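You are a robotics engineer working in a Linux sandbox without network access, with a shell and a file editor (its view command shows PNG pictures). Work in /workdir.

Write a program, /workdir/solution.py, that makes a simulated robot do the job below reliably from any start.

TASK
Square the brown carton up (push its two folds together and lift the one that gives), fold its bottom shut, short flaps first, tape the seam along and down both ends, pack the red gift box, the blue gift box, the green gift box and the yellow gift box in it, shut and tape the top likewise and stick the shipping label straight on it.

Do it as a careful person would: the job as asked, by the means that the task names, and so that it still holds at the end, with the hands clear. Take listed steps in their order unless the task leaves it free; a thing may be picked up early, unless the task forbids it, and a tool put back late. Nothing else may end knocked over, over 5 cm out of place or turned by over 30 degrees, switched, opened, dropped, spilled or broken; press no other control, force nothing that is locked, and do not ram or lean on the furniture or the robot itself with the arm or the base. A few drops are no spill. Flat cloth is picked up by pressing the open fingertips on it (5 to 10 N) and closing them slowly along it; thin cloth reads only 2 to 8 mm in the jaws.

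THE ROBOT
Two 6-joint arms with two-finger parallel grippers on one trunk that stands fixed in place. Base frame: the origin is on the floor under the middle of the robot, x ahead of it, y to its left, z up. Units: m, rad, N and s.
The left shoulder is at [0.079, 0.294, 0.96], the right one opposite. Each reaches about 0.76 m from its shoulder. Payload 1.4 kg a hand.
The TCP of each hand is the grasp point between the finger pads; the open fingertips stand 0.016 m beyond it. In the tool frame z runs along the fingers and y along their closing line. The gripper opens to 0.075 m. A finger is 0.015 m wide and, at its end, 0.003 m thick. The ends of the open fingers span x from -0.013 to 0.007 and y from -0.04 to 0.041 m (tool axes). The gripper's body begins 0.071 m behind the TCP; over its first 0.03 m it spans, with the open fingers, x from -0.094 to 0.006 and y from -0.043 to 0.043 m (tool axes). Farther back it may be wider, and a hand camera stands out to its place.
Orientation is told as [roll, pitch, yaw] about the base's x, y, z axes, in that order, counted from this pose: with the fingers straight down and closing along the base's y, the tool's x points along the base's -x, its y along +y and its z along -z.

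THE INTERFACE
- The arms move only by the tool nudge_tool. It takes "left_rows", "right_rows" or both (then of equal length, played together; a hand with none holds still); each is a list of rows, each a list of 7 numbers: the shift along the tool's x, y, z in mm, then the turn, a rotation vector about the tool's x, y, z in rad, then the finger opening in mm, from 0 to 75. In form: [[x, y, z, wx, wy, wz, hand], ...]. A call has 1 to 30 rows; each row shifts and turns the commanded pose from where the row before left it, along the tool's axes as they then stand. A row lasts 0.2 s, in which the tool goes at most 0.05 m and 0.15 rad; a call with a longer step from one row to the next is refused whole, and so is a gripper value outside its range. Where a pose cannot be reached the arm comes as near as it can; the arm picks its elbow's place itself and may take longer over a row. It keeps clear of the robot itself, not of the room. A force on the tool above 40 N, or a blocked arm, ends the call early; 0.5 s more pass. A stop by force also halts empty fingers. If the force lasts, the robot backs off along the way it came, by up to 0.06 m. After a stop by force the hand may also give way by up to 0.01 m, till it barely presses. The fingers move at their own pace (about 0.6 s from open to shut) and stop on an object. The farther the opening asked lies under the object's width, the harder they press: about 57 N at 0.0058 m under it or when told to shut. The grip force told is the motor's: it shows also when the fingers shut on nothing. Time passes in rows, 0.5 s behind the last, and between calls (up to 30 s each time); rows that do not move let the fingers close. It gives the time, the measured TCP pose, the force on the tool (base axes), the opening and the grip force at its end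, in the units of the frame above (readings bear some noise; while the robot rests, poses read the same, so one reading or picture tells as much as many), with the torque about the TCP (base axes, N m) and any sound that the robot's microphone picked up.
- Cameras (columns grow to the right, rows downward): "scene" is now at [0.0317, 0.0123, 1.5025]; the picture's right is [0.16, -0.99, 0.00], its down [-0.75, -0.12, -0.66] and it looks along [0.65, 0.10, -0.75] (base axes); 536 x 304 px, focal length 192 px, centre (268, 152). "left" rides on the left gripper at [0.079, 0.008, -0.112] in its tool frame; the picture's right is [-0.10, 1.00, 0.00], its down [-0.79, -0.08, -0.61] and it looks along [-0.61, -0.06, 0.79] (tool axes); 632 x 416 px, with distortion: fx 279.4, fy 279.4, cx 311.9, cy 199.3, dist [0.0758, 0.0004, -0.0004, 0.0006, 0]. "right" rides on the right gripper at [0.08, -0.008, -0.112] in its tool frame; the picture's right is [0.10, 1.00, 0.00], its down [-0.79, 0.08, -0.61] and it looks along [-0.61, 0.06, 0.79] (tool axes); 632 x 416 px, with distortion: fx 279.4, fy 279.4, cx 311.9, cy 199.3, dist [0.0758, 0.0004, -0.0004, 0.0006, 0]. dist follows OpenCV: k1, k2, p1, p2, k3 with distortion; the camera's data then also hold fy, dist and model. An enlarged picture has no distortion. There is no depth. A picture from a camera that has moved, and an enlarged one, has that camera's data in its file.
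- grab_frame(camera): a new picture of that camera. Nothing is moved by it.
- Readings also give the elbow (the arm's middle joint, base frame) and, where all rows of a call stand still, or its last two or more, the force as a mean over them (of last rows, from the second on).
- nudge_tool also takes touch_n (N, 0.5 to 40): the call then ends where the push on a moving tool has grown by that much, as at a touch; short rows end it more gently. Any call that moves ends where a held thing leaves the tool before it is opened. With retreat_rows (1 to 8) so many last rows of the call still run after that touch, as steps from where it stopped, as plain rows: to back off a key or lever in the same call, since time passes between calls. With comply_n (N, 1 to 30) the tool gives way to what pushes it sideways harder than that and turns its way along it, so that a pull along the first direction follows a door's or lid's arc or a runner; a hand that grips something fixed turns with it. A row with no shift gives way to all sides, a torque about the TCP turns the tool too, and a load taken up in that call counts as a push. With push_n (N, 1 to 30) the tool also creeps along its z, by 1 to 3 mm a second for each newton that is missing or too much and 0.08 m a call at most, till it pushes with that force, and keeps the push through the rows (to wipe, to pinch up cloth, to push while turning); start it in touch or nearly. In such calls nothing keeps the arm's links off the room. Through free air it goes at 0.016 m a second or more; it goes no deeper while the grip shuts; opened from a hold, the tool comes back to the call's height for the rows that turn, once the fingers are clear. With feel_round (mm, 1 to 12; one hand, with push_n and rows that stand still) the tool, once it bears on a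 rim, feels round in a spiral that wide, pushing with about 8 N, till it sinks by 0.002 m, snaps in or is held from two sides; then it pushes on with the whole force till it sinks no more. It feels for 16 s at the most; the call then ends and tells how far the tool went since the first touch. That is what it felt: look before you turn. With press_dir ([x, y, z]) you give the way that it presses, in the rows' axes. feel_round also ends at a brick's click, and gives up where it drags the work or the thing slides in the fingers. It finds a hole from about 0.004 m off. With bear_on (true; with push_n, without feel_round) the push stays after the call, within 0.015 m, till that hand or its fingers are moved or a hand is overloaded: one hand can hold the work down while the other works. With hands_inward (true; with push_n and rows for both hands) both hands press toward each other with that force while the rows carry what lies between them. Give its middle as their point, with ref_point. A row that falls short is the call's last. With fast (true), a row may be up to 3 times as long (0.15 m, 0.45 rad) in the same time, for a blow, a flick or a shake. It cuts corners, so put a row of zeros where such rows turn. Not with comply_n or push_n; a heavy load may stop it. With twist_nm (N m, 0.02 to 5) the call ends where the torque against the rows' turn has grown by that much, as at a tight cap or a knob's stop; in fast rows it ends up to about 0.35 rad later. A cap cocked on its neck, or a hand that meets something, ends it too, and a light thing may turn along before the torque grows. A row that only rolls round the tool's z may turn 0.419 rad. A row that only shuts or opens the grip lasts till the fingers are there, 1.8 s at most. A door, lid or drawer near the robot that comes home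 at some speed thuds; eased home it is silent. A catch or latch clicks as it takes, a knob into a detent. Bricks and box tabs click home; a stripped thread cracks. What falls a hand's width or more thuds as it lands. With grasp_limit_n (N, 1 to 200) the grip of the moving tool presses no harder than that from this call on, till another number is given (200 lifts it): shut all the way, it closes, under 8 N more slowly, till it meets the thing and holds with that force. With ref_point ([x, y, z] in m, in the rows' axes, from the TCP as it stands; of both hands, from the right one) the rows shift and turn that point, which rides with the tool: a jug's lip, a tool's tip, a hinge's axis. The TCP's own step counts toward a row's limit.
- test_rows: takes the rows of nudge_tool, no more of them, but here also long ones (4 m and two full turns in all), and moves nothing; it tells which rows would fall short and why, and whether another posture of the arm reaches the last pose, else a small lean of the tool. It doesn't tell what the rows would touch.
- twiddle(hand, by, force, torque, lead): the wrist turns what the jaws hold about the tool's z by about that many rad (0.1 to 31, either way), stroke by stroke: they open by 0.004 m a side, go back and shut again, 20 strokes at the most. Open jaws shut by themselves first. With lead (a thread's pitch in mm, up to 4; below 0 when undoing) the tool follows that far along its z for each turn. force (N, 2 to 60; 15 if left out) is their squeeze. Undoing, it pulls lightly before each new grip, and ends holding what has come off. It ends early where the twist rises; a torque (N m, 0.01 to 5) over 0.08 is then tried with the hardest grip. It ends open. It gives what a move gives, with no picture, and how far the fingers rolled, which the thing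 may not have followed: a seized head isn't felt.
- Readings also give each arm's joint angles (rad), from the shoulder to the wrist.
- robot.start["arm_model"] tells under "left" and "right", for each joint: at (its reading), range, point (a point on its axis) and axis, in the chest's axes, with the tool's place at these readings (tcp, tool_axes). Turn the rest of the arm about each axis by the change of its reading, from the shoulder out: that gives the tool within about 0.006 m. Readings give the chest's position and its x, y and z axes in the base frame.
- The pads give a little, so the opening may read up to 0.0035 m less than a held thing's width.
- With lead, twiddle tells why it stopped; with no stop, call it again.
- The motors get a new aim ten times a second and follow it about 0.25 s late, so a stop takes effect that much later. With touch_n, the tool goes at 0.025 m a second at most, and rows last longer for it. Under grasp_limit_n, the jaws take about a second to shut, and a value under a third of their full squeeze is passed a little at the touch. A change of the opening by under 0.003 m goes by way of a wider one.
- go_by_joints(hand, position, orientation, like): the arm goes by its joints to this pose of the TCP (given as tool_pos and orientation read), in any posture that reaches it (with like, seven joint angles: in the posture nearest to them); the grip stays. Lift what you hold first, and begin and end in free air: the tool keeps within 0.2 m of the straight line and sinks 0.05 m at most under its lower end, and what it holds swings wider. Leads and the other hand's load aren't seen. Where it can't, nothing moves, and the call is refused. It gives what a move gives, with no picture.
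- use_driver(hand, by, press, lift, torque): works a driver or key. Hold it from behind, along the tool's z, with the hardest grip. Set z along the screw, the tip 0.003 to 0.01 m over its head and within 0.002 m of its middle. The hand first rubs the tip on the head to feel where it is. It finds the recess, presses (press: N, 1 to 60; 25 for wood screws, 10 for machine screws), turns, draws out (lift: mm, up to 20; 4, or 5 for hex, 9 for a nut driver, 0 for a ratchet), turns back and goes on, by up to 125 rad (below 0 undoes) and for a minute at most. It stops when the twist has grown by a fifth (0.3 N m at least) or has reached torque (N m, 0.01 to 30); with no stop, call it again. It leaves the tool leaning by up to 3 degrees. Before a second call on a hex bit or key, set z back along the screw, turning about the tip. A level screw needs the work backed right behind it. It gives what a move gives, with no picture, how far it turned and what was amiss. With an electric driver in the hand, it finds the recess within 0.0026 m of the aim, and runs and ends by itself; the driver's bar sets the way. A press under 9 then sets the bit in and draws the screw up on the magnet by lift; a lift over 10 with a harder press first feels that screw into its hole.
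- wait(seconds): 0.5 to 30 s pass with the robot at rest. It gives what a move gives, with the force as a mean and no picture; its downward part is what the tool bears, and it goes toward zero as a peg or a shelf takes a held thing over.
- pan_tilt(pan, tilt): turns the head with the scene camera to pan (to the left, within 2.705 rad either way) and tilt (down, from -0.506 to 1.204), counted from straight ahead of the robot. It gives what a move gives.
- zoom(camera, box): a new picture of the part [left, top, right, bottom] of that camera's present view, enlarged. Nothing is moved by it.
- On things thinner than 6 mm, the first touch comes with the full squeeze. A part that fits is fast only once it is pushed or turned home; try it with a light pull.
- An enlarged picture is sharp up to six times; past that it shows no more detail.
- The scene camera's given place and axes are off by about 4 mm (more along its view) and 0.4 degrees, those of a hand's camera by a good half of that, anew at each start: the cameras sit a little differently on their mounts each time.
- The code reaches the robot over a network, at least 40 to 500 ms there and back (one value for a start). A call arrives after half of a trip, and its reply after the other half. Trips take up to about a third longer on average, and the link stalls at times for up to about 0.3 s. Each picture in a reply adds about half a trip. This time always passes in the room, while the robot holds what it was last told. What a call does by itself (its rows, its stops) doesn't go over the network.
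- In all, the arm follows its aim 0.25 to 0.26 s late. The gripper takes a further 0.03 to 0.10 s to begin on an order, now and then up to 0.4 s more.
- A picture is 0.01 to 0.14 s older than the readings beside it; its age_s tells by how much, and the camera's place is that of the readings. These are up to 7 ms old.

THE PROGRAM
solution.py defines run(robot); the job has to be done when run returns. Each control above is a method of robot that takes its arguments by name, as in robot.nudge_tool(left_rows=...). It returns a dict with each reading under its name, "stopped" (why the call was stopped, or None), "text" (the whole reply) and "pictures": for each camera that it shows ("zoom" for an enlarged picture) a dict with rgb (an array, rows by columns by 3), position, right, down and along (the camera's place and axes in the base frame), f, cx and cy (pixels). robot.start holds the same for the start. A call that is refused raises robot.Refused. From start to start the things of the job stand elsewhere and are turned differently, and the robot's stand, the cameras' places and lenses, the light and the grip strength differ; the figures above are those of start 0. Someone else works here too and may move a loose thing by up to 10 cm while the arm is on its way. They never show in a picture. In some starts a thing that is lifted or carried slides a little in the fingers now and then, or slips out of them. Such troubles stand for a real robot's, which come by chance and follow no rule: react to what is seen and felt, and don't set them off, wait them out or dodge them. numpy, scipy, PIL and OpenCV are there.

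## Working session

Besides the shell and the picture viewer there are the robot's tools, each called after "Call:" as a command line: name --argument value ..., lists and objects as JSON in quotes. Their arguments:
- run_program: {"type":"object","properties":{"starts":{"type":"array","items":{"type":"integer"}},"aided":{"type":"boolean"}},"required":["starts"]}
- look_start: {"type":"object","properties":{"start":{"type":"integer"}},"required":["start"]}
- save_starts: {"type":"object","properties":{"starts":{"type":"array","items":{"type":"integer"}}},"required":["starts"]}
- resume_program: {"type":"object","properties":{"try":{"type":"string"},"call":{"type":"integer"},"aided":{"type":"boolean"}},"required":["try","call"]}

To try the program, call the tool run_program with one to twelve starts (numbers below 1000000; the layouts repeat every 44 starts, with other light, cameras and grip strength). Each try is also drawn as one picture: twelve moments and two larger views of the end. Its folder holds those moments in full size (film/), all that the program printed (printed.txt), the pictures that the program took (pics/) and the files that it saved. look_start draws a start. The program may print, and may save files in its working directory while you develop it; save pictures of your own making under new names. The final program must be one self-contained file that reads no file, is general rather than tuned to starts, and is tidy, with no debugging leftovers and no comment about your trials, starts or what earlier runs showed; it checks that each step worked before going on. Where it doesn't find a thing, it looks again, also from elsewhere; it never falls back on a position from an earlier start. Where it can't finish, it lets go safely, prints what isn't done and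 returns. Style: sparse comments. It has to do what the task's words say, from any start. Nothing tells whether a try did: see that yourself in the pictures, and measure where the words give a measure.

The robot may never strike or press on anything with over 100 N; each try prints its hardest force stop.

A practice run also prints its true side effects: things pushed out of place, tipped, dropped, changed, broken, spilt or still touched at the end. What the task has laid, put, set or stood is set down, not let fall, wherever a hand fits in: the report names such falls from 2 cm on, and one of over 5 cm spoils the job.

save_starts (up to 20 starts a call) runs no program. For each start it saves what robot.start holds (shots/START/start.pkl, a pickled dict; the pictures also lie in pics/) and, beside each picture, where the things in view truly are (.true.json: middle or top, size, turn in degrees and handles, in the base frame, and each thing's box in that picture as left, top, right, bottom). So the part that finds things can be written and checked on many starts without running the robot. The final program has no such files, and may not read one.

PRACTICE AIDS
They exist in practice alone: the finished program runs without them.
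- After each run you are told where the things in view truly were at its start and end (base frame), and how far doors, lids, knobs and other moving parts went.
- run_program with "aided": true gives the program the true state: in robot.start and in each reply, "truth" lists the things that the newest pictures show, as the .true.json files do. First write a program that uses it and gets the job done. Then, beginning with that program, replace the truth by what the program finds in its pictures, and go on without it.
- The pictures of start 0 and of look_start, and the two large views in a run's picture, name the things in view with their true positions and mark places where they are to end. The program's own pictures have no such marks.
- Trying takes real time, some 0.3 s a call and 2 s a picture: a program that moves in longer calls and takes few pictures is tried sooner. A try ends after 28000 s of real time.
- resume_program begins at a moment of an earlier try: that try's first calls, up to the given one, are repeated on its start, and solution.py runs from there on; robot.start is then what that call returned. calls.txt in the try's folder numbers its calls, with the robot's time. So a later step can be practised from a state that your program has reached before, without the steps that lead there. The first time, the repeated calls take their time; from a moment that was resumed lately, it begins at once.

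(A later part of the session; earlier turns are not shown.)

```bash
cd /workdir; cat > dev/mont.py <<'EOF'
#!/usr/bin/env python3
import sys, cv2, numpy as np, os
# usage: mont.py cols scale files...
cols=int(sys.argv[1]); sc=float(sys.argv[2]); fs=sys.argv[3:]
ims=[]
for f in fs:
    crop=None
    if '@' in f: f,c=f.split('@'); crop=[int(v) for v in c.split(',')]
    im=cv2.imread(f)
    if crop: im=im[crop[1]:crop[3],crop[0]:crop[2]]
    im=cv2.resize(im,None,fx=sc,fy=sc,interpolation=cv2.INTER_CUBIC if sc>1 else cv2.INTER_AREA)
    lab=os.path.basename(f)[:-4]
    if len(set(os.path.dirname(g) for g in fs))>1: lab=f.split('/')[-3]+' '+lab
    cv2.putText(im,lab,(3,12),cv2.FONT_HERSHEY_SIMPLEX,0.42,(0,0,0),3);cv2.putText(im,lab,(3,12),cv2.FONT_HERSHEY_SIMPLEX,0.42,(0,255,255),1)
    ims.append(im)
h=max(i.shape[0] for i in ims); w=max(i.shape[1] for i in ims)
rows=(len(ims)+cols-1)//cols
M=np.zeros((rows*h,cols*w,3),np.uint8)
for k,i in enumerate(ims): M[k//cols*h:k//cols*h+i.shape[0],k%cols*w:k%cols*w+i.shape[1]]=i
cv2.imwrite(os.environ.get('O','/workdir/m.png'),M); print(M.shape)
EOF
chmod +x dev/mont.py; ls runs/004_start0/pics/*.png; head -50 runs/004_start0/printed.txt | grep -v chest; dev/mont.py 2 1.4 runs/004_start0/pics/00[1-9]_scene.png runs/004_start0/pics/*zoom.png
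```

```text
runs/004_start0/pics/000_left.png
runs/004_start0/pics/000_right.png
runs/004_start0/pics/000_scene.png
runs/004_start0/pics/008_zoom.png
runs/004_start0/pics/009_zoom.png
runs/004_start0/pics/010_zoom.png
runs/004_start0/pics/011_zoom.png
time: 7.3
left_tool_pos: [0.2974, 0.4174, 0.9553]
left_orientation: [0.012, 0.01, 0.026]
left_wrist_force: [-1.2, -1.1, -0.6]
left_moment: [-0.03, -0.01, 0.04]
left_width: 0.0751
left_gripper_force: 0.0
left_joint angles: [-0.391, 0.136, 0.0, 1.782, 1.229, 1.587, -0.365]
left_elbow: [0.1112, 0.3208, 1.222]
right_tool_pos: [0.2679, -0.0529, 0.9537]
right_orientation: [0.0, -0.012, 0.019]
right_wrist_force: [1.2, 0.0, -0.3]
right_moment: [0.02, -0.01, 0.05]
right_width: 0.0751
right_gripper_force: 0.0
right_joint angles: [0.782, 0.305, 0.0, 1.574, 1.253, 1.58, 0.763]
right_elbow: [0.1309, -0.2302, 1.2121]
left joints allow a turn about the tool's z of: [1.745, -2.618]
head pan, tilt: [-1.199, 0.7] dict_keys([])
time: 10.8
left_tool_pos: [0.2976, 0.4187, 0.9556]
left_orientation: [0.012, 0.009, 0.007]
left_wrist_force: [-1.2, -0.3, -1.7]
left_moment: [0.05, -0.02, 0.03]
left_width: 0.0751
left_gripper_force: 0.1
left_joint angles: [-0.391, 0.136, 0.0, 1.778, 1.23, 1.587, -0.384]
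left_elbow: [0.1112, 0.3208, 1.222]
right_tool_pos: [0.2798, -0.4402, 0.979]
right_orientation: [-0.024, -0.014, -0.028]
right_wrist_force: [-2.0, 1.2, -2.2]
right_moment: [0.01, -0.03, -0.09]
right_width: 0.0751
right_gripper_force: 0.0
right_joint angles: [-0.483, 0.082, 0.0, 1.742, 1.295, 1.588, -0.454]
right_elbow: [0.0973, -0.3189, 1.223]
right joints allow a turn about the tool's z of: [2.618, -1.571]
head pan, tilt: [-1.199, 0.7]
time: 13.0
left_tool_pos: [0.2978, 0.4189, 0.9558]
left_orientation: [0.012, 0.007, 0.007]
left_wrist_force: [-1.3, -1.7, -1.5]
left_moment: [0.04, -0.03, 0.02]
left_width: 0.0751
left_gripper_force: 0.0
left_joint angles: [-0.393, 0.136, 0.0, 1.778, 1.23, 1.585, -0.384][ WARN:0@0.006] global loadsave.cpp:275 findDecoder imread_('runs/004_start0/pics/00[1-9]_scene.png'): can't open/read file: check file path/integrity
Traceback (most recent call last):
  File "/workdir/dev/mont.py", line 11, in <module>
    im=cv2.resize(im,None,fx=sc,fy=sc,interpolation=cv2.INTER_CUBIC if sc>1 else cv2.INTER_AREA)
cv2.error: OpenCV(4.12.0) /io/opencv/modules/imgproc/src/resize.cpp:4208: error: (-215:Assertion failed) !ssize.empty() in function 'resize'
```

View /workdir/m.png

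```text
The path /workdir/m.png does not exist. Please provide a valid path.
```

```bash
cd /workdir; dev/mont.py 2 1.5 runs/004_start0/pics/*zoom.png; O=m2.png dev/mont.py 3 0.8 runs/004_start0/film/0[1-6]*
```

```text
(912, 1608, 3)
(640, 1536, 3)
```

View /workdir/m.png

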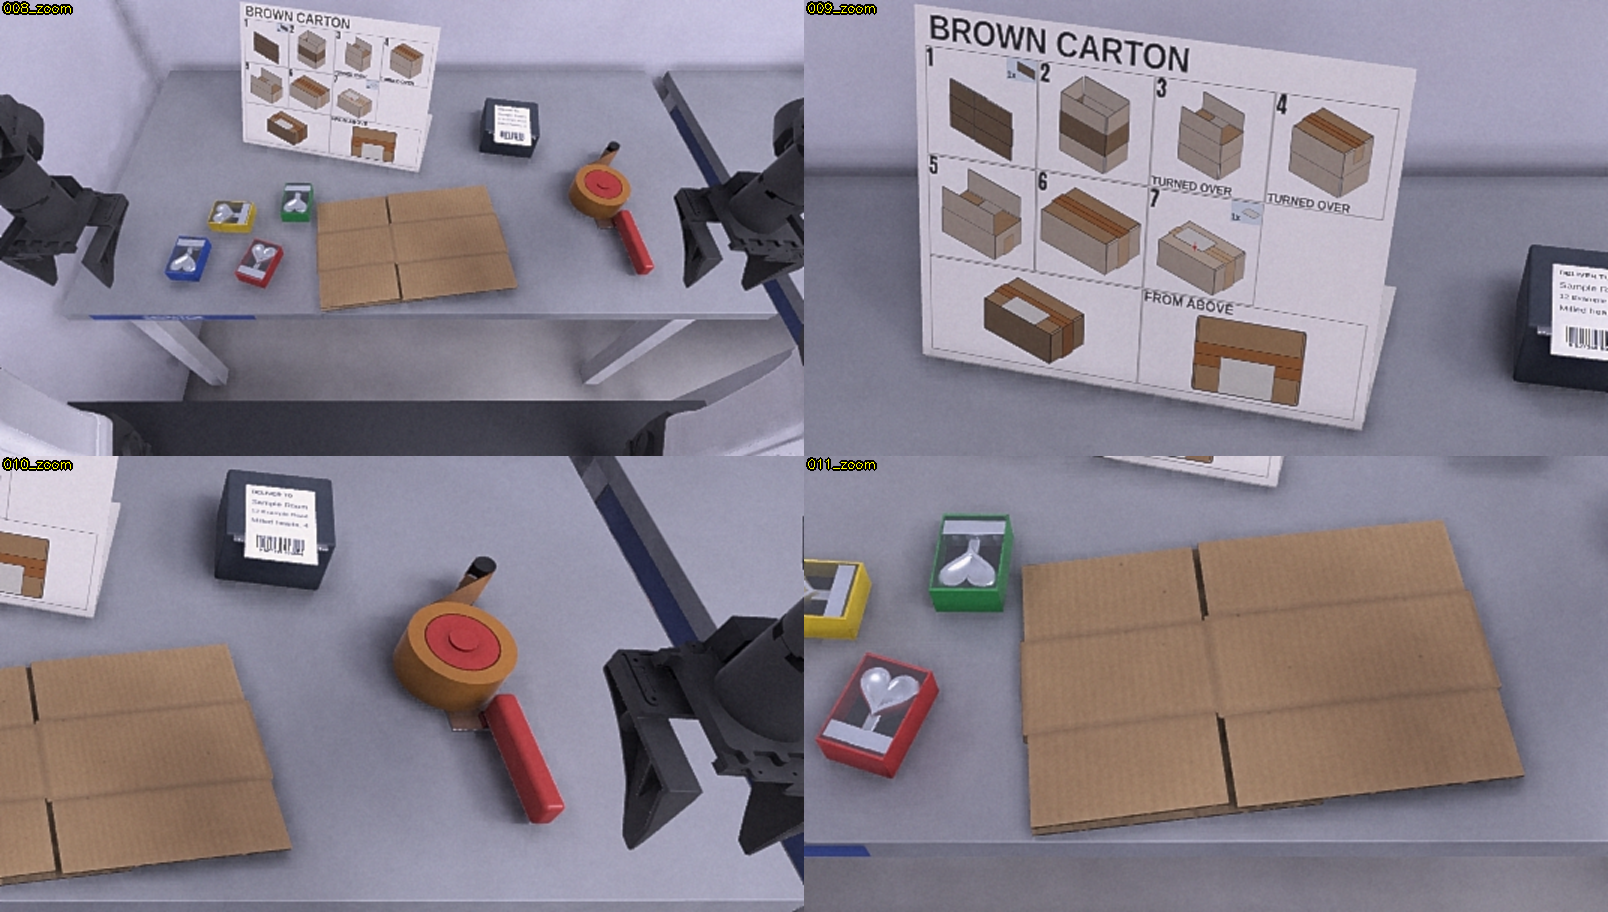

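View /workdir/m2.png

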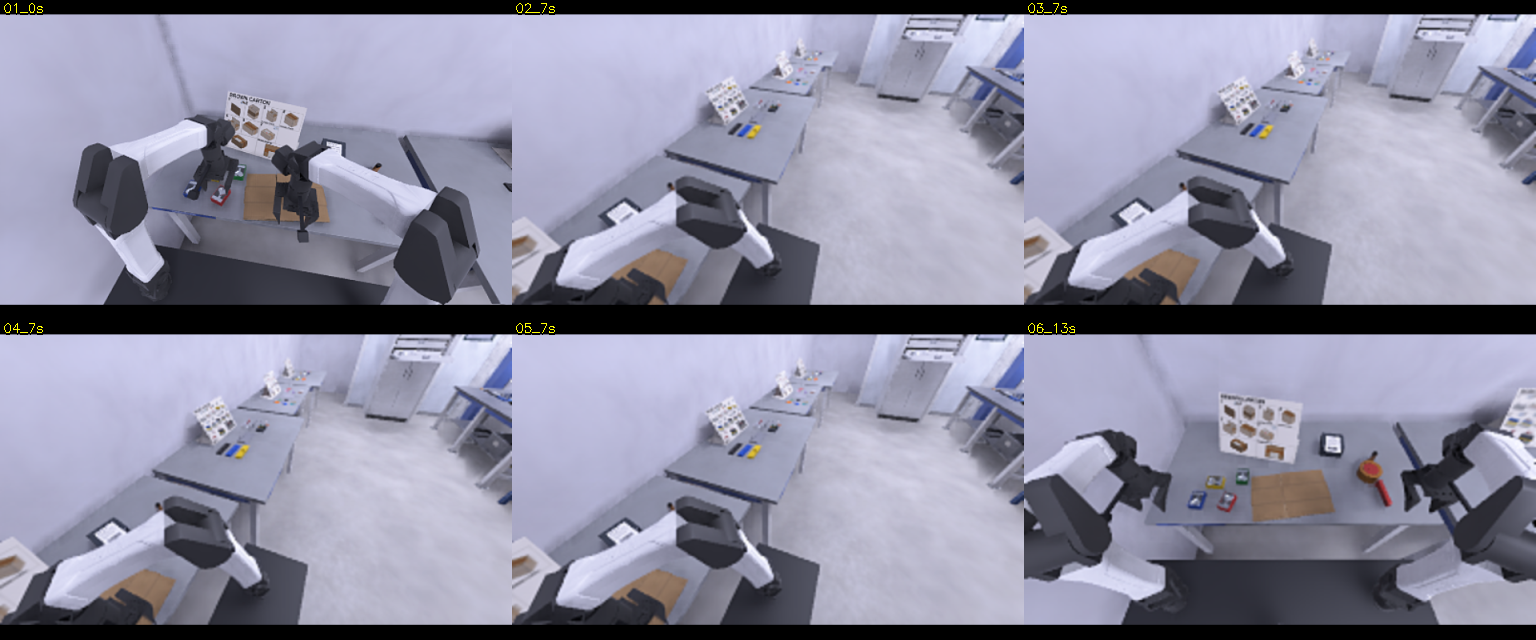

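```bash
cd /workdir && cat > dev/kin.py <<'EOF'
import numpy as np, cv2, time, pickle, os, json
from scipy.spatial.transform import Rotation as Rot
R0 = np.diag([-1., 1., -1.])
def ori2R(o): return Rot.from_euler('xyz', o).as_matrix() @ R0
def R2ori(R): return Rot.from_matrix(R @ R0).as_euler('xyz')
def rotv(v): return Rot.from_rotvec(v).as_matrix()
def fk_model(m, q, frames=False):
    R=np.eye(3); t=np.zeros(3); pts=[]
    for i in range(7):
        a=np.array(m['axis'][i]); p=np.array(m['point'][i])
        pts.append(R@p+t+[0,0,.96])
        Ri=rotv(a*(q[i]-m['at'][i]))
        t=t+R@(p-Ri@p); R=R@Ri
    out=R@np.array(m['tcp'])+t+[0,0,.96], R@np.array(m['tool_axes']).T
    return (*out,pts) if frames else out
EOF
python3 - <<'EOF'
import sys; sys.path.insert(0,'dev')
from kin import *
np.set_printoptions(precision=4,suppress=True)
for s in (0,1,2):
  d=pickle.load(open(f'shots/{s}/start.pkl','rb'))
  for h in ('left','right'):
    m=d['arm_model'][h]
    print(ori2R(d[h+'_orientation']).ravel(), np.array(m['tool_axes']).T.ravel())
    p,R,pts=fk_model(m,[0,0,0,np.pi/2,np.pi/2,np.pi/2,0],True)
    print(h,p,R.ravel()); print(np.array(pts).ravel())
EOF
python3 - <<'EOF'
import json,glob,pickle
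for s in range(20):
    T={}
    for f in glob.glob(f'/workdir/shots/{s}/pics/*.true.json'):
        for t in json.load(open(f))['things']: T[t['name']]=t
    o=f'{s}: '
    for n in ['brown carton','red gift box','blue gift box','green gift box','yellow gift box','shipping label','red tape gun']:
        if n in T: t=T[n]; o+=f"{n.split()[0][0]}{n.split()[1][0]} {t['centre']} {t['yaw']:.0f} | "
    print(o, T['brown carton']['size'], T['red gift box']['size'],[n for n in T if not any(k in n for k in('brown','gift','shipping','red tape'))])
EOF
```

```text
[-0.9998  0.0109  0.019   0.011   0.9999  0.0028 -0.019   0.003  -0.9998] [-0.9998  0.0103  0.019   0.0104  0.9999  0.004  -0.0189  0.0042 -0.9998]
left [0.281  0.2999 1.0437] [-1.     -0.0001  0.0001 -0.      1.      0.0001 -0.0001  0.0001 -1.    ]
[0.06   0.3    0.9191 0.08   0.3    0.96   0.08   0.3    0.96   0.08
 0.3    1.224  0.3249 0.3    1.284  0.3645 0.3    1.21   0.3249 0.3
 1.1747]
[-0.9997 -0.019   0.012  -0.019   0.9998  0.0002 -0.012   0.     -0.9999] [-0.9997 -0.019   0.0123 -0.019   0.9998 -0.0001 -0.0123 -0.0003 -0.9999]
right [ 0.281  -0.3     1.0437] [-1.     -0.     -0.0001 -0.      1.     -0.      0.0001  0.     -1.    ]
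[ 0.06   -0.3     0.9191  0.08   -0.3     0.96    0.08   -0.3     0.96
  0.0801 -0.3     1.224   0.325  -0.2999  1.284   0.3645 -0.3001  1.21
  0.325  -0.3001  1.1747]
[-0.9999  0.0109  0.0101  0.011   0.9999  0.0069 -0.01    0.007  -0.9999] [-0.9999  0.0104  0.0102  0.0104  0.9999  0.0067 -0.0102  0.0068 -0.9999]
left [0.281  0.2999 1.0437] [-1.      0.0002 -0.0001  0.0001  1.     -0.      0.     -0.     -1.    ]
[0.06   0.3    0.9191 0.08   0.3    0.96   0.08   0.3    0.96   0.08
 0.2999 1.224  0.325  0.2999 1.284  0.3645 0.3    1.21   0.325  0.3
 1.1747]
[-0.9998 -0.0191  0.0099 -0.019   0.9998  0.0072 -0.01    0.007  -0.9999] [-0.9998 -0.0183  0.0097 -0.0182  0.9998  0.0076 -0.0098  0.0074 -0.9999]
right [ 0.281  -0.3001  1.0437] [-1.      0.0001  0.      0.0001  1.     -0.     -0.     -0.0001 -1.    ]
[ 0.06   -0.3     0.9191  0.08   -0.2999  0.96    0.08   -0.2999  0.96
  0.08   -0.2999  1.224   0.3251 -0.3     1.284   0.3645 -0.3     1.21
  0.325  -0.3001  1.1748]
[-0.9999  0.0051  0.0119  0.005   0.9999 -0.0111 -0.012  -0.011  -0.9999] [-0.9999  0.0065  0.0127  0.0064  0.9999 -0.0105 -0.0128 -0.0104 -0.9999]
left [0.281  0.3    1.0438] [-1.      0.0001  0.0002  0.0001  1.      0.     -0.0002  0.     -1.    ]
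[0.06   0.3    0.9191 0.08   0.3    0.96   0.08   0.3    0.96   0.08
 0.3    1.224  0.325  0.2999 1.284  0.3645 0.2999 1.21   0.325  0.3
 1.1747]
[-0.9993  0.0149 -0.033   0.015   0.9999 -0.0015  0.033  -0.002  -0.9995] [-0.9993  0.0161 -0.0335  0.0162  0.9999 -0.0021  0.0335 -0.0026 -0.9994]
right [ 0.281  -0.3     1.0437] [-1.      0.0001  0.      0.0001  1.      0.      0.      0.0001 -1.    ]
[ 0.06   -0.3     0.9191  0.08   -0.3     0.96    0.08   -0.3     0.96
  0.08   -0.2999  1.224   0.325  -0.3     1.284   0.3645 -0.3     1.21
  0.325  -0.3     1.1747]
0: bc [0.473, 0.026, 0.742] -83 | rg [0.431, 0.24, 0.756] -108 | bg [0.441, 0.378, 0.756] 86 | gg [0.575, 0.186, 0.756] 89 | yg [0.538, 0.314, 0.756] -4 | sl [0.743, -0.279, 0.815] -99 |  [0.22, 0.091, 0.004] [0.056, 0.08, 0.032] []
1: bc [0.46, -0.015, 0.742] -90 | rg [0.641, 0.076, 0.756] -118 | bg [0.428, 0.309, 0.756] 133 | gg [0.363, 0.186, 0.756] -14 | yg [0.493, 0.156, 0.756] -106 | sl [0.68, -0.37, 0.815] -90 |  [0.22, 0.091, 0.004] [0.056, 0.08, 0.032] []
2: bc [0.36, 0.085, 0.742] -90 | rg [0.539, 0.101, 0.756] 111 | bg [0.543, 0.271, 0.756] -169 | gg [0.304, 0.26, 0.756] -80 | yg [0.408, 0.466, 0.756] -123 | sl [0.58, -0.27, 0.815] -90 | rt [0.384, -0.381, 0.769] 10 |  [0.22, 0.091, 0.004] [0.056, 0.08, 0.032] ['label feeder']Traceback (most recent call last):
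  File "<stdin>", line 9, in <module>
KeyError: 'brown carton'
```

```bash
cd /workdir && python3 - <<'EOF'
import json,glob,pickle
for s in range(20):
    T={}
    for f in glob.glob(f'/workdir/shots/{s}/pics/*.true.json'):
        for t in json.load(open(f))['things']: T[t['name']]=t
    o=f'{s}: '
    for n in ['brown carton','red gift box','blue gift box','green gift box','yellow gift box','shipping label','red tape gun']:
        if n in T: t=T[n]; o+=f"{n.split()[0][0]}{n.split()[1][0]} {t['centre'][0]:.2f},{t['centre'][1]:.2f} {t['yaw']:.0f} | "
    print(o, set(tuple(t['size'])+(t['centre'][2],) for t in T.values() if 'centre' in t and 'size' in t)-{(0.22,0.091,0.004,.742),(0.056,0.08,0.032,.756),(0.076,0.114,0,.815),(0.307,0.125,0.058,.769)},[n for n in T if not any(k in n for k in('brown','gift','shipping','red tape'))])
    if s==2: print(T['label feeder'],T['red tape gun'])
EOF
dev/mont.py 5 1.15 $(for i in $(seq 0 19); do echo shots/$i/pics/000_scene.png@110,40,430,270; done)
```

```text
0: bc 0.47,0.03 -83 | rg 0.43,0.24 -108 | bg 0.44,0.38 86 | gg 0.57,0.19 89 | yg 0.54,0.31 -4 | sl 0.74,-0.28 -99 |  set() []
1: bc 0.46,-0.01 -90 | rg 0.64,0.08 -118 | bg 0.43,0.31 133 | gg 0.36,0.19 -14 | yg 0.49,0.16 -106 | sl 0.68,-0.37 -90 |  set() []
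2: bc 0.36,0.09 -90 | rg 0.54,0.10 111 | bg 0.54,0.27 -169 | gg 0.30,0.26 -80 | yg 0.41,0.47 -123 | sl 0.58,-0.27 -90 | rt 0.38,-0.38 10 |  {(0.12, 0.118, 0.075, 0.777)} ['label feeder']
{'name': 'label feeder', 'centre': [0.606, -0.27, 0.777], 'size': [0.12, 0.118, 0.075], 'yaw': -90.0, 'tilt': 0, 'foot_top_z': [0.74, 0.815], 'box': [-44, 253, 93, 335]} {'name': 'red tape gun', 'centre': [0.384, -0.381, 0.769], 'size': [0.307, 0.125, 0.058], 'yaw': 10.0, 'tilt': 0, 'foot_top_z': [0.74, 0.798], 'handles': [[0.295, -0.414, 0.769]]}
3: rg 0.39,0.35 -70 | bg 0.49,0.35 -169 | gg 0.70,0.08 136 | yg 0.57,0.18 -36 | sl 0.73,-0.37 -90 |  set() []
4: bc 0.45,-0.20 -109 | rg 0.44,0.11 -172 | bg 0.41,0.01 114 | gg 0.42,0.34 25 | yg 0.59,0.10 -36 | sl 0.70,-0.39 -76 | rt 0.44,-0.56 -8 |  set() []
5: bc 0.39,0.02 -85 | rg 0.50,0.18 2 | bg 0.66,0.09 -35 | gg 0.61,0.22 -79 | yg 0.43,0.39 111 | sl 0.63,-0.30 -62 |  {(0.12, 0.118, 0.075, 0.777)} ['label feeder']
6: bc 0.51,-0.06 -96 | rg 0.70,0.24 98 | bg 0.52,0.25 7 | gg 0.40,0.28 -151 | yg 0.70,0.12 -66 |  set() []
7: bc 0.52,0.06 -85 | rg 0.34,0.18 -10 | bg 0.48,0.23 105 | gg 0.33,0.37 75 | yg 0.60,0.26 77 | sl 0.70,-0.23 -119 | rt 0.42,-0.37 11 |  set() []
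8: bc 0.41,0.09 -90 | rg 0.44,0.29 -61 | bg 0.62,0.24 27 | gg 0.40,0.48 129 | yg 0.53,0.37 -2 | sl 0.63,-0.27 -90 | rt 0.43,-0.38 10 |  set() []
9: bc 0.48,-0.00 -87 | rg 0.44,0.25 -106 | bg 0.36,0.35 -105 | gg 0.62,0.22 -6 | yg 0.53,0.43 75 | sl 0.68,-0.32 -90 |  set() []
10: bc 0.47,0.05 -85 | rg 0.64,0.00 -116 | bg 0.42,0.47 -180 | gg 0.50,0.34 -174 | yg 0.41,0.24 -54 |  set() []
11: bc 0.42,0.14 -79 | rg 0.34,0.48 157 | bg 0.20,0.50 155 | gg 0.36,0.36 118 | yg 0.52,0.31 89 | sl 0.56,-0.18 -108 |  {(0.12, 0.118, 0.075, 0.777)} ['label feeder']
12: bc 0.40,0.01 -54 | rg 0.60,0.29 -5 | bg 0.41,0.39 61 | gg 0.58,0.14 -175 | yg 0.45,0.24 13 | sl 0.70,-0.26 -104 |  set() []
13: bc 0.32,-0.05 -84 | rg 0.50,-0.05 135 | bg 0.36,0.35 -178 | gg 0.25,0.15 -178 | yg 0.40,0.22 -74 | sl 0.63,-0.34 -125 |  {(0.42, 0.193, 0.265, 0.873)} ['leaflet']
14: bc 0.36,-0.02 -113 | rg 0.25,0.20 -155 | bg 0.26,0.39 46 | gg 0.40,0.29 61 | yg 0.54,0.32 74 | sl 0.67,-0.27 -92 |  set() []
15: bc 0.43,-0.12 -87 | rg 0.33,0.20 -107 | bg 0.35,0.33 143 | gg 0.67,0.03 138 | yg 0.51,0.36 138 | sl 0.68,-0.37 -90 | rt 0.48,-0.48 10 |  set() []
16: bc 0.37,0.06 -14 | rg 0.62,0.30 -86 | bg 0.34,0.30 81 | gg 0.50,0.22 -14 | yg 0.52,0.39 78 | sl 0.72,-0.18 -100 | rt 0.49,-0.26 25 |  set() []
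17: bc 0.42,-0.14 -70 | rg 0.57,0.16 -67 | bg 0.45,0.22 6 | gg 0.33,0.24 -166 | yg 0.43,0.06 -154 | sl 0.65,-0.38 -97 |  set() []
18: bc 0.44,-0.08 -66 | rg 0.57,0.37 149 | bg 0.40,0.24 33 | gg 0.68,0.07 125 | yg 0.51,0.12 -36 | sl 0.75,-0.42 -74 | rt 0.52,-0.53 -3 |  set() []
19: bc 0.45,0.03 -59 | rg 0.38,0.36 80 | bg 0.42,0.52 -86 | gg 0.58,0.30 147 | yg 0.56,0.47 -171 | sl 0.70,-0.29 -84 |  set() []
(1056, 1840, 3)
```

View /workdir/m.png

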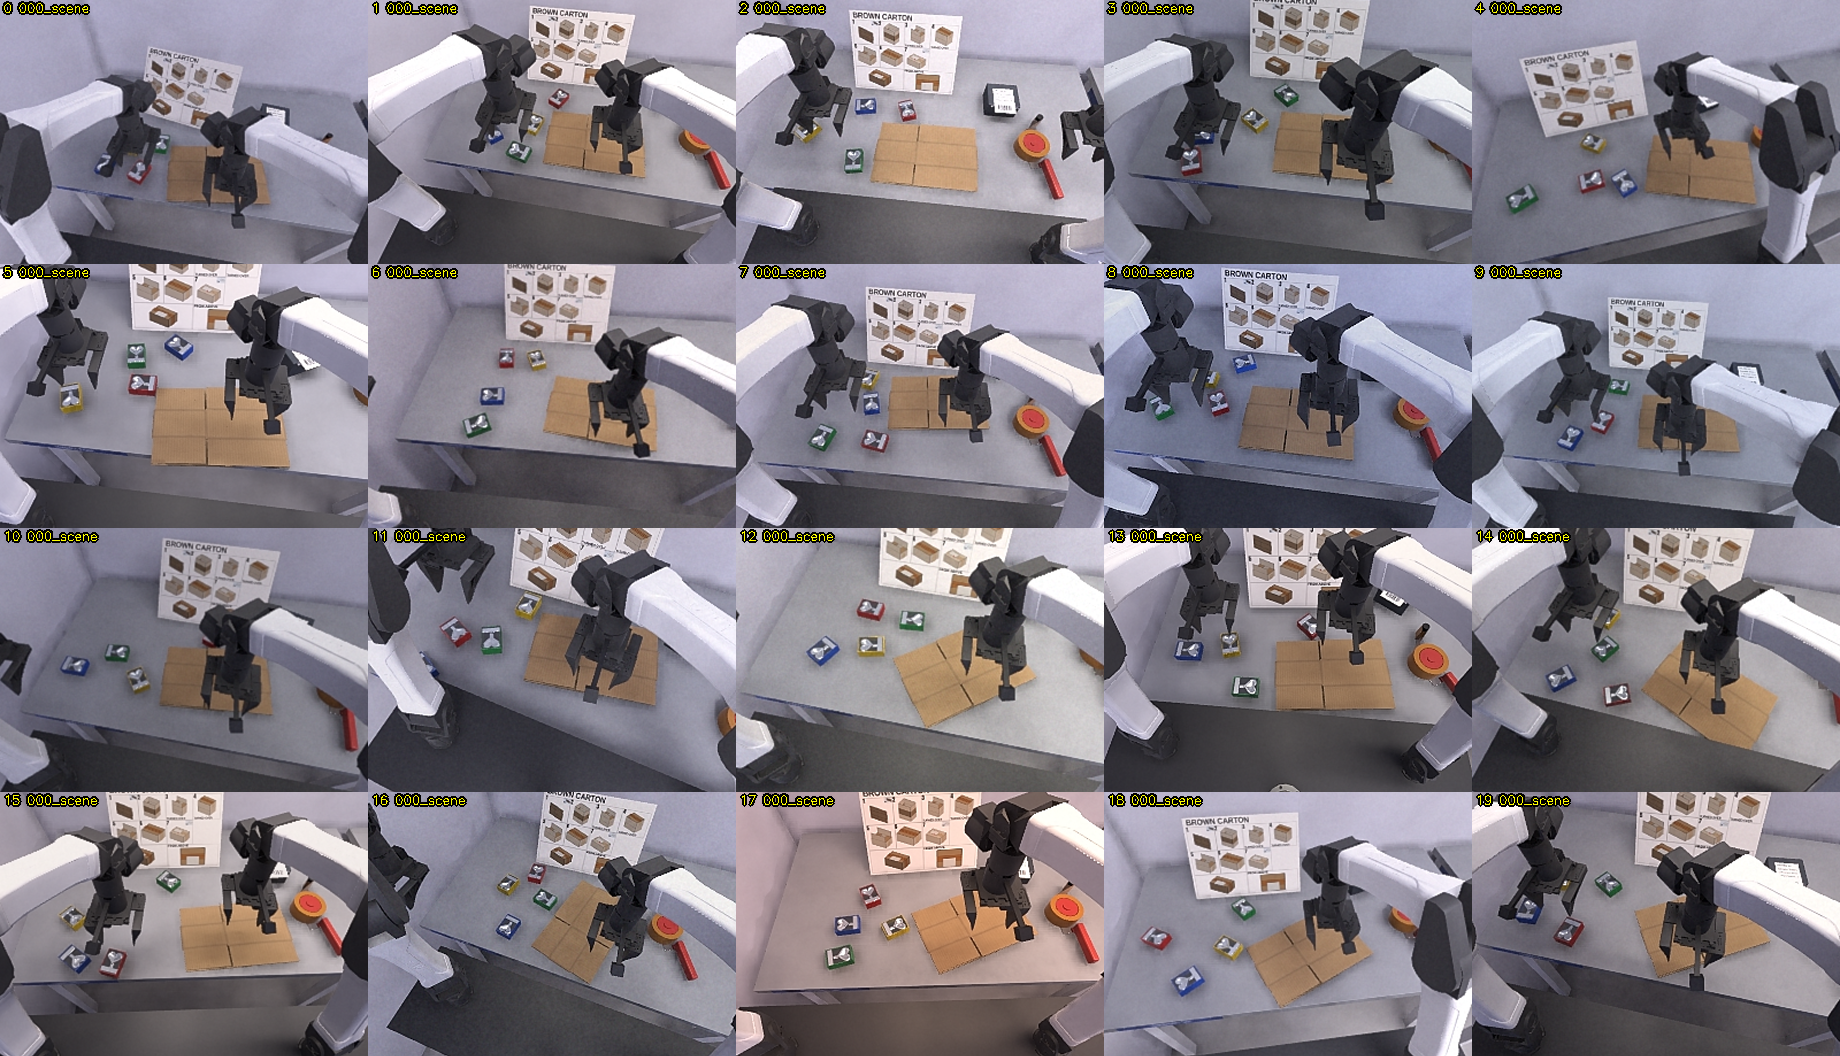

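```bash
cd /workdir && cat > dev/core.py <<'EOF'
import numpy as np, cv2, time, pickle, os, json
from scipy.spatial.transform import Rotation
np.set_printoptions(precision=4, suppress=True, linewidth=160)

TABLE = 0.74
X, Y, Z = np.eye(3)
DOWN = np.diag([-1.0, 1.0, -1.0])
SIDE = {"left": 1.0, "right": -1.0}
LIMITS = np.array([[-2.583, 3.019], [-1.535, 2.059], [0.035, 3.054], [-1.535, 1.535], [0.035, 3.106], [-2.059, 2.059]])
rad, deg = np.radians, np.degrees


def vec(*v):
    return np.array(v, float)


def unit(v):
    return np.asarray(v, float) / np.linalg.norm(v)


def rot(axis, degrees):
    return Rotation.from_rotvec(unit(axis) * rad(degrees)).as_matrix()


def pose(p=(0, 0, 0), R=np.eye(3)):
    T = np.eye(4)
    T[:3, :3], T[:3, 3] = R, p
    return T


def inv(T):
    return pose(-T[:3, :3].T @ T[:3, 3], T[:3, :3].T)


def apply(T, pts):
    return np.asarray(pts, float) @ T[:3, :3].T + T[:3, 3]


def shifted(T, d):
    return pose(T[:3, 3] + d, T[:3, :3])


def axes(z, x):
    z = unit(z)
    x = unit(x - z * (z @ x))
    return np.column_stack([x, np.cross(z, x), z])


def turn_of(R):
    return Rotation.from_matrix(R).as_rotvec()


def blend(A, B, s):
    turn = Rotation.from_rotvec(turn_of(A[:3, :3].T @ B[:3, :3]) * s).as_matrix()
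    return pose(A[:3, 3] + s * (B[:3, 3] - A[:3, 3]), A[:3, :3] @ turn)


def joints_for(side, T):
    """Joint angles for a TCP pose, and how far (rad) they stay inside the arm's range."""
    s = SIDE[side]
    wrist = apply(T, [-0.044, 0, -0.1663]) - [0.06, 0.3 * s, 0.96]
    yaw = np.arctan2(wrist[1], wrist[0])
    c, n = np.cos(yaw), np.sin(yaw)
    M = np.array([[c, n, 0], [-n, c, 0], [0, 0, 1]]) @ T[:3, :3] @ DOWN
    pitch, roll, spin = np.arctan2(M[0, 2], M[2, 2]), -np.arcsin(np.clip(M[1, 2], -1, 1)), np.arctan2(M[1, 0], M[1, 1])
    r = np.hypot(wrist[0], wrist[1]) - 0.02 + 0.074 * np.sin(pitch)
    h = wrist[2] + 0.074 * np.cos(pitch)
    d, a, b = np.hypot(r, h), 0.264, 0.2522
    bend = np.arccos(np.clip((d * d - a * a - b * b) / (2 * a * b), -1, 1))
    shoulder = np.arctan2(r, h) - np.arctan2(b * np.sin(bend), a + b * np.cos(bend))
    elbow = bend + 0.2402
    q = vec(-s * yaw, shoulder, elbow, pitch + np.pi - shoulder - elbow, np.pi / 2 + s * roll, s * spin)
    return q, min(np.min(q - LIMITS[:, 0]), np.min(LIMITS[:, 1] - q), (a + b - 0.004 - d) * 10)


def fk(side, q):
    s = SIDE[side]
    T = pose([0.06, 0.3 * s, 0.96], rot(Z, deg(-s * q[0]))) @ pose([0.02, 0, 0], rot(Y, deg(q[1])))
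    T = T @ pose([0, 0, 0.264], rot(Y, deg(q[2]) - 90)) @ pose([0.245, 0, 0.06], rot(Y, deg(q[3]) - 90))
    T = T @ pose([0, 0, -0.074], rot(X, s * (deg(q[4]) - 90)) @ rot(Z, s * deg(q[5])) @ DOWN)
    return T @ pose([0.044, 0, 0.1663])


class Cam:
    def __init__(self, pic):
        self.rgb = pic.get("rgb")
        self.T = pose(pic["position"], Rotation.from_matrix(np.column_stack([pic["right"], pic["down"], pic["along"]])).as_matrix())
        self.K = np.array([[pic["f"], 0, pic["cx"]], [0, pic.get("fy", pic["f"]), pic["cy"]], [0, 0, 1.0]])
        self.dist = np.array(pic.get("dist", np.zeros(5)), float)

    def project(self, pts):
        p = apply(inv(self.T), pts)
        xy = p[..., :2] / np.maximum(p[..., 2:], 1e-3)
        r2 = np.sum(xy * xy, -1, keepdims=True)
        return xy * (1 + self.dist[0] * r2 + self.dist[1] * r2 * r2) * self.K.diagonal()[:2] + self.K[:2, 2]

    def rays(self, px):
        px = np.asarray(px, float)
        xy = cv2.undistortPoints(px.reshape(-1, 1, 2), self.K, self.dist).reshape(px.shape)
        return np.concatenate([xy, np.ones_like(xy[..., :1])], -1) @ self.T[:3, :3].T

    def on_level(self, px, z):
        d = self.rays(px)
        return self.T[:3, 3] + d * (z - self.T[2, 3]) / d[..., 2:]


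class Body:
    """Both arms, moved through absolute TCP poses."""

    def __init__(self, robot):
        self.robot = robot
        self.now = robot.start
        self.aim = {s: self.read(s) for s in SIDE}
        self.jaw = {s: 0.0 if self.now[s + "_gripper_force"] > 5 else min(75.0, self.now[s + "_width"] * 1000) for s in SIDE}

    def read(self, side):
        R = Rotation.from_euler("xyz", self.now[side + "_orientation"]).as_matrix() @ DOWN
        return pose(self.now[side + "_tool_pos"], R)

    def force(self, side):
        return np.array(self.now[side + "_wrist_force"])

    def move(self, left=None, right=None, speed=0.15, spin=0.7, jaw=None, rest=0, **options):
        """Runs one or both hands through their poses (one each, or lists of equal length)."""
        paths = {s: [p] if isinstance(p, np.ndarray) else list(p) for s, p in (("left", left), ("right", right)) if p is not None}
        steps = {s: [] for s in paths}
        for k in range(max(map(len, paths.values()))):
            legs = {s: (steps[s][-1] if steps[s] else self.aim[s], p[min(k, len(p) - 1)]) for s, p in paths.items()}
            n = max(max(np.linalg.norm(B[:3, 3] - A[:3, 3]) / speed, np.linalg.norm(turn_of(A[:3, :3].T @ B[:3, :3])) / spin) for A, B in legs.values())
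            n = max(1, int(np.ceil(n / 0.2 - 1e-6)))
            for s, (A, B) in legs.items():
                steps[s] += [blend(A, B, (i + 1) / n) for i in range(n)]
        for s in paths:
            steps[s] += [steps[s][-1]] * rest
            if jaw is not None:
                self.jaw[s] = float(jaw[s] if isinstance(jaw, dict) else jaw)
            worst = min(joints_for(s, T)[1] for T in steps[s])
            if worst < 0: print('  !! out of range', s, round(worst, 3))
        for k in range(0, len(steps[s]), 30):
            rows = {}
            for s in paths:
                rows[s + "_rows"] = []
                for T in steps[s][k:k + 30]:
                    d = inv(self.aim[s]) @ T
                    rows[s + "_rows"].append([*(d[:3, 3] * 1000).tolist(), *turn_of(d[:3, :3]).tolist(), self.jaw[s]])
                    self.aim[s] = T
            self.now = self.robot.nudge_tool(**rows, **options)
            self.log(paths)
            if self.now["stopped"]:
                for s in paths:
                    self.aim[s] = self.read(s)
                return False
        return True

    def log(self, sides):
        n = self.now
        for s in sides:
            M = self.read(s); A = self.aim[s]
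            print(f"  t{n['time']} {s[0]} at", M[:3, 3], 'err', np.round((M[:3, 3] - A[:3, 3]) * 1000, 1), np.round(deg(turn_of(M[:3, :3] @ A[:3, :3].T)), 1), 'F', n[s + '_wrist_force'], 'w', n[s + '_width'], n[s + '_gripper_force'])
        for l in n['text'].split('\n'):
            if not l.startswith(('time', 'left_', 'right_', 'chest', 'head', 'left joints allow', 'right joints allow', 'stops so far')): print('   >', l)

    def look(self, side):
        r = self.robot.grab_frame(camera=side); self.keep(r)
        return Cam(r["pictures"][side])

    def keep(self, r):
        self.truth = {t['name']: t for t in r.get('truth', [])}
        with open('log.pkl', 'ab') as f: pickle.dump(r, f)

    def zoom_at(self, p, times, scene=None):
        c = (scene or self.scene).project(p)
        half = vec(268, 152) / times
        c = np.clip(c, half, vec(536, 304) - half)
        r = self.robot.zoom(camera="scene", box=[*(c - half).tolist(), *(c + half).tolist()]); self.keep(r)
        return Cam(r["pictures"]["zoom"])


def cam_mount(side):
    s = SIDE[side]
    return pose([0.0795, 0.008 * s, -0.112], axes(vec(-0.61, -0.06 * s, 0.79), vec(-0.1 * s, 1, 0)))


def load_log(run):
    out = []
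    with open(f'/workdir/runs/{run}/log.pkl', 'rb') as f:
        while True:
            try: out.append(pickle.load(f))
            except EOFError: return out
EOF
cat > dev/e1.py <<'EOF'
def run(robot):
    b = Body(robot)
    b.move(left=pose([0.30,0.42,0.98],DOWN), right=pose([0.22,-0.50,1.0],DOWN))
    robot.pan_tilt(pan=0, tilt=1.0)
    b.scene = b.look('scene')
    for n,t in b.truth.items(): print(t)
    for p in ([0.384,-0.381,0.769],[0.48,-0.36,0.769],[0.58,-0.27,0.8],[0.72,0.2,0.9],[0.72,0.0,0.9],[0.70,0.1,0.8]):
        b.zoom_at(vec(*p),6)
    for T in POSES:
        b.move(right=T, rest=3); b.look('right')
POSES=[pose([0.40,-0.38,0.90],DOWN), pose([0.48,-0.36,0.85],DOWN), pose([0.46,-0.36,0.86],rot(Z,-90)@DOWN),pose([0.40,-0.36,0.86],rot(Z,-90)@rot(Y,-20)@DOWN),pose([0.46,-0.36,0.86],DOWN),pose([0.46,-0.38,0.86],rot(Z,90)@DOWN),pose([0.46,-0.39,0.86],rot(Z,90)@rot(Y,-25)@DOWN),pose([0.5,-0.27,0.88],rot(Y,-25)@DOWN),pose([0.5,-0.24,0.82],rot(Y,-45)@DOWN)]
EOF
cat dev/core.py dev/e1.py > solution.py; python3 -c "
from solution import *
for T in POSES:
    q,m=joints_for('right',T); print(q,m,np.abs(fk('right',q)-T).max())
d=pickle.load(open('shots/0/start.pkl','rb'))
class R: start=d
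b=Body(R)
for s in SIDE: print(joints_for(s,b.aim[s]), d[s+'_joint angles']); print(inv(b.aim[s])@Cam(d['pictures'][s]).T-cam_mount(s))
"
```

```text
[-0.2054  0.4952  1.5234  1.123   1.5708 -0.2054] 0.41201248504799115 3.680914097786703e-05
[-0.1286  0.8557  1.1259  1.16    1.5708 -0.1286] 0.3749679638502956 3.7828826701225005e-05
[-0.2544  0.6161  1.4975  1.028   1.5708  1.3164] 0.5070092949667453 3.481237927127623e-05
[-0.1301  0.345   1.8876  0.8618  1.9168  1.4325] 0.6264987969740068 3.319031085824431e-05
[-0.1343  0.7564  1.261   1.1241  1.5708 -0.1343] 0.4108770320989492 3.7278083358571745e-05
[-0.0898  0.5724  1.5682  1.001   1.5708 -1.6606] 0.39844549901515314 3.530456360284484e-05
[-0.2924  0.6691  1.4002  1.2059  1.1542 -1.8915] 0.16753881457175668 3.5210518806394475e-05
[0.0731 0.4715 1.6572 0.5776 1.6017 0.0663] 0.9574176509704322 3.5585142502680966e-05
[ 0.1681  0.4256  2.1748 -0.2371  1.6894  0.1194] 0.879241478573507 3.3522676892716596e-05
(array([0.2921, 0.2478, 1.6487, 1.2277, 1.5789, 0.2811]), np.float64(0.30734854320111027)) [0.293, 0.248, 0.0, 1.649, 1.227, 1.58, 0.283]
[[ 0.0018 -0.0006  0.0005 -0.0009]
 [ 0.0002 -0.0002  0.0032  0.0003]
 [-0.0025  0.0008  0.0006  0.0011]
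 [ 0.      0.      0.      0.    ]]
(array([0.781 , 0.3068, 1.5723, 1.2538, 1.5791, 0.762 ]), np.float64(0.2811680793826241)) [0.782, 0.305, 0.0, 1.574, 1.253, 1.58, 0.763]
[[-0.0017 -0.0005  0.0003  0.    ]
 [ 0.0002 -0.0028  0.0009 -0.0007]
 [-0.0025  0.0003  0.0002 -0.0001]
 [ 0.      0.      0.      0.    ]]
```

Call:
run_program --starts '[2]' --aided true

```text
start 2: the program ran to its end; ended at 43 s after 27 calls; force stops 0; side effects: none; picture: runs/005_start2/film.png
truly, at the start (base frame, m): brown carton middle [0.36, 0.085, 0.742], turned -90.0 degrees; red gift box middle [0.539, 0.101, 0.756], turned 111.0 degrees; brown carton inside top [0.32, 0.085, 0.818], turned -90.0 degrees; blue gift box middle [0.543, 0.271, 0.756], turned -169.0 degrees; green gift box middle [0.304, 0.26, 0.756], turned -80.0 degrees; yellow gift box middle [0.408, 0.466, 0.756], turned -123.0 degrees; shipping label middle [0.58, -0.27, 0.815], turned -90.0 degrees; red tape gun middle [0.384, -0.381, 0.769], turned 10.0 degrees; brown carton left bottom flap middle [0.28, 0.12, 0.748], turned to 0.0 degrees (shut 90.0, open 0.0); brown carton left wall middle [0.36, 0.12, 0.748], turned to 2.0 degrees (shut 90.0, open 0.0); brown carton front bottom flap middle [0.276, 0.085, 0.742], turned to 0.0 degrees (shut 90.0, open 0.0); brown carton left top flap middle [0.44, 0.12, 0.748], turned to 0.0 degrees (shut 90.0, open 0.0); brown carton front top flap middle [0.444, 0.085, 0.742], turned to 0.0 degrees (shut 90.0, open 0.0); brown carton right bottom flap middle [0.28, -0.1, 0.744], turned to -0.0 degrees (shut 90.0, open 0.0); brown carton right wall middle [0.36, -0.1, 0.744], turned to 2.0 degrees (shut 90.0, open 0.0); label feeder middle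 [0.606, -0.27, 0.777], turned -90.0 degrees
truly, at the end (base frame, m): brown carton middle [0.36, 0.085, 0.742], turned -90.0 degrees; red gift box middle [0.539, 0.101, 0.756], turned 111.0 degrees; brown carton inside top [0.32, 0.085, 0.818], turned -90.0 degrees; blue gift box middle [0.543, 0.271, 0.756], turned -169.0 degrees; green gift box middle [0.304, 0.26, 0.756], turned -80.0 degrees; yellow gift box middle [0.408, 0.466, 0.756], turned -123.0 degrees; shipping label middle [0.58, -0.27, 0.815], turned -90.0 degrees; label feeder middle [0.606, -0.27, 0.777], turned -90.0 degrees; red tape gun middle [0.384, -0.381, 0.769], turned 10.0 degrees; brown carton right top flap middle [0.44, -0.1, 0.744], turned to -0.0 degrees (shut 90.0, open 0.0); brown carton back top flap middle [0.444, -0.065, 0.751], turned to 0.0 degrees (shut 90.0, open 0.0); brown carton back wall middle [0.36, -0.065, 0.751], turned to 178.0 degrees (shut 90.0, open 0.0); brown carton back bottom flap middle [0.276, -0.065, 0.751], turned to 0.0 degrees (shut 90.0, open 0.0); brown carton front top flap middle [0.444, 0.085, 0.742], turned to 0.0 degrees (shut 90.0, open 0.0); brown carton left top flap middle [0.44, 0.12, 0.748], turned to 0.0 degrees (shut 90.0, open 0.0); brown carton left bottom flap middle [0.28, 0.12, 0.748], turned to 0.0 degrees (shut 90.0, open 0.0)
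truly, parts that move: brown carton left bottom flap turns from 90 (shut) to 0 (open) degrees: 0 at the start, 0 to 0 on the way, 0 at the end; brown carton left wall turns from 90 (shut) to 0 (open) degrees: 2 at the start, 2 to 2 on the way, 2 at the end; brown carton front bottom flap turns from 90 (shut) to 0 (open) degrees: 0 at the start, 0 to 0 on the way, 0 at the end; brown carton left top flap turns from 90 (shut) to 0 (open) degrees: 0 at the start, 0 to 0 on the way, 0 at the end; brown carton front top flap turns from 90 (shut) to 0 (open) degrees: 0 at the start, 0 to 0 on the way, 0 at the end; brown carton right bottom flap turns from 90 (shut) to 0 (open) degrees: -0 at the start, -0 to -0 on the way, -0 at the end; brown carton right wall turns from 90 (shut) to 0 (open) degrees: 2 at the start, 2 to 2 on the way, 2 at the end; brown carton right top flap turns from 90 (shut) to 0 (open) degrees: -0 at the start, -0 to -0 on the way, -0 at the end
': 'yellow gift box', 'centre': [0.408, 0.466, 0.756], 'size': [0.056, 0.08, 0.032], 'yaw': -123.0, 'tilt': 0, 'foot_top_z': [0.74, 0.772]}
{'name': 'shipping label', 'centre': [0.58, -0.27, 0.815], 'size': [0.076, 0.114, 0.0], 'yaw': -90.0, 'tilt': 0, 'foot_top_z': [0.814, 0.816]}
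{'name': 'red tape gun', 'centre': [0.384, -0.381, 0.769], 'size': [0.307, 0.125, 0.058], 'yaw': 10.0, 'tilt': 0, 'foot_top_z': [0.74, 0.798], 'handles': [[0.295, -0.414, 0.769]]}
{'name': 'brown carton left bottom flap', 'centre': [0.28, 0.12, 0.748], 'handles': [[0.25, 0.096, 0.749]], 'moves': 'turns', 'axis': [0.0, -1.0, 0.03], 'pivot': [0.318, 0.12, 0.748], 'now': 0.0, 'shut_open': [90.0, 0.0]}
{'name': 'brown carton left wall', 'centre': [0.36, 0.12, 0.748], 'moves': 'turns', 'axis': [-1.0, 0.0, 0.0], 'pivot': [0.36, 0.045, 0.749], 'now': 2.0, 'shut_open': [90.0, 0.0]}
{'name': 'brown carton left top flap', 'centre': [0.44, 0.12, 0.748], 'handles': [[0.47, 0.12, 0.748]], 'moves': 'turns', 'axis': [0.0, 1.0, -0.03], 'pivot': [0.402, 0.12, 0.748], 'now': 0.0, 'shut_open': [90.0, 0.0]}
{'name': 'brown carton front bottom flap', 'centre': [0.276, 0.085, 0.742], 'handles': [[0.246, 0.121, 0.742]], 'moves': 'turns', 'axis': [0.0, 1.0, 0.0], 'pivot': [0.314, 0.085, 0.742], 'now': 0.0, 'shut_open': [90.0, 0.0]}
{'name': 'brown carton front top flap', 'centre': [0.444, 0.085, 0.742], 'handles': [[0.474, 0.085, 0.742]], 'moves': 'turns', 'axis': [0.0, -1.0, 0.0], 'pivot': [0.406, 0.085, 0.742], 'now': 0.0, 'shut_open': [90.0, 0.0]}
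  t11.3 r at [ 0.3894 -0.384   0.9025] err [-10.6  -4.    2.5] [-0.3  1.3  0.6] F [-3.4, 0.9, -0.4] w 0.075 0.1
  t14.4 r at [ 0.4747 -0.3652  0.8553] err [-5.3 -5.2  5.3] [-0.5  0.2  0.5] F [-5.0, 0.7, -0.4] w 0.075 0.1
  t19.0 r at [ 0.4558 -0.3575  0.8505] err [-4.2  2.5 -9.5] [0.2 2.5 1.5] F [3.5, -1.0, 0.1] w 0.075 0.0
  t21.9 r at [ 0.3955 -0.3602  0.8547] err [-4.5 -0.2 -5.3] [1.5 2.1 0.2] F [2.1, -1.0, -0.7] w 0.075 0.1
  t26.6 r at [ 0.46   -0.3663  0.8628] err [ 0.  -6.3  2.8] [-1.4 -1.2 -1.4] F [-4.7, 0.5, -1.0] w 0.075 0.0
  t31.3 r at [ 0.4547 -0.3829  0.8514] err [-5.3 -2.9 -8.6] [-0.9  2.4 -1.2] F [4.1, 0.1, 0.3] w 0.075 0.0
  t34.3 r at [ 0.4602 -0.3937  0.8637] err [ 0.2 -3.7  3.7] [-1.7 -0.6 -0.8] F [-2.2, 1.3, 0.2] w 0.075 0.1
  t39.0 r at [ 0.4876 -0.2719  0.866 ] err [-12.4  -1.9 -14. ] [0.4 3.1 0.9] F [-0.9, -0.4, -0.6] w 0.075 0.1
  t41.9 r at [ 0.4984 -0.24    0.8181] err [-1.6  0.  -1.9] [0.1 1.5 1.2] F [2.0, 0.2, 0.2] w 0.075 0.2
```

```bash
cd /workdir; dev/mont.py 3 1.2 runs/005_start2/pics/*zoom.png; O=m2.png dev/mont.py 3 1 $(ls runs/005_start2/pics/*right.png | tail -9)
```

```text
(730, 1929, 3)
(1248, 1896, 3)
```

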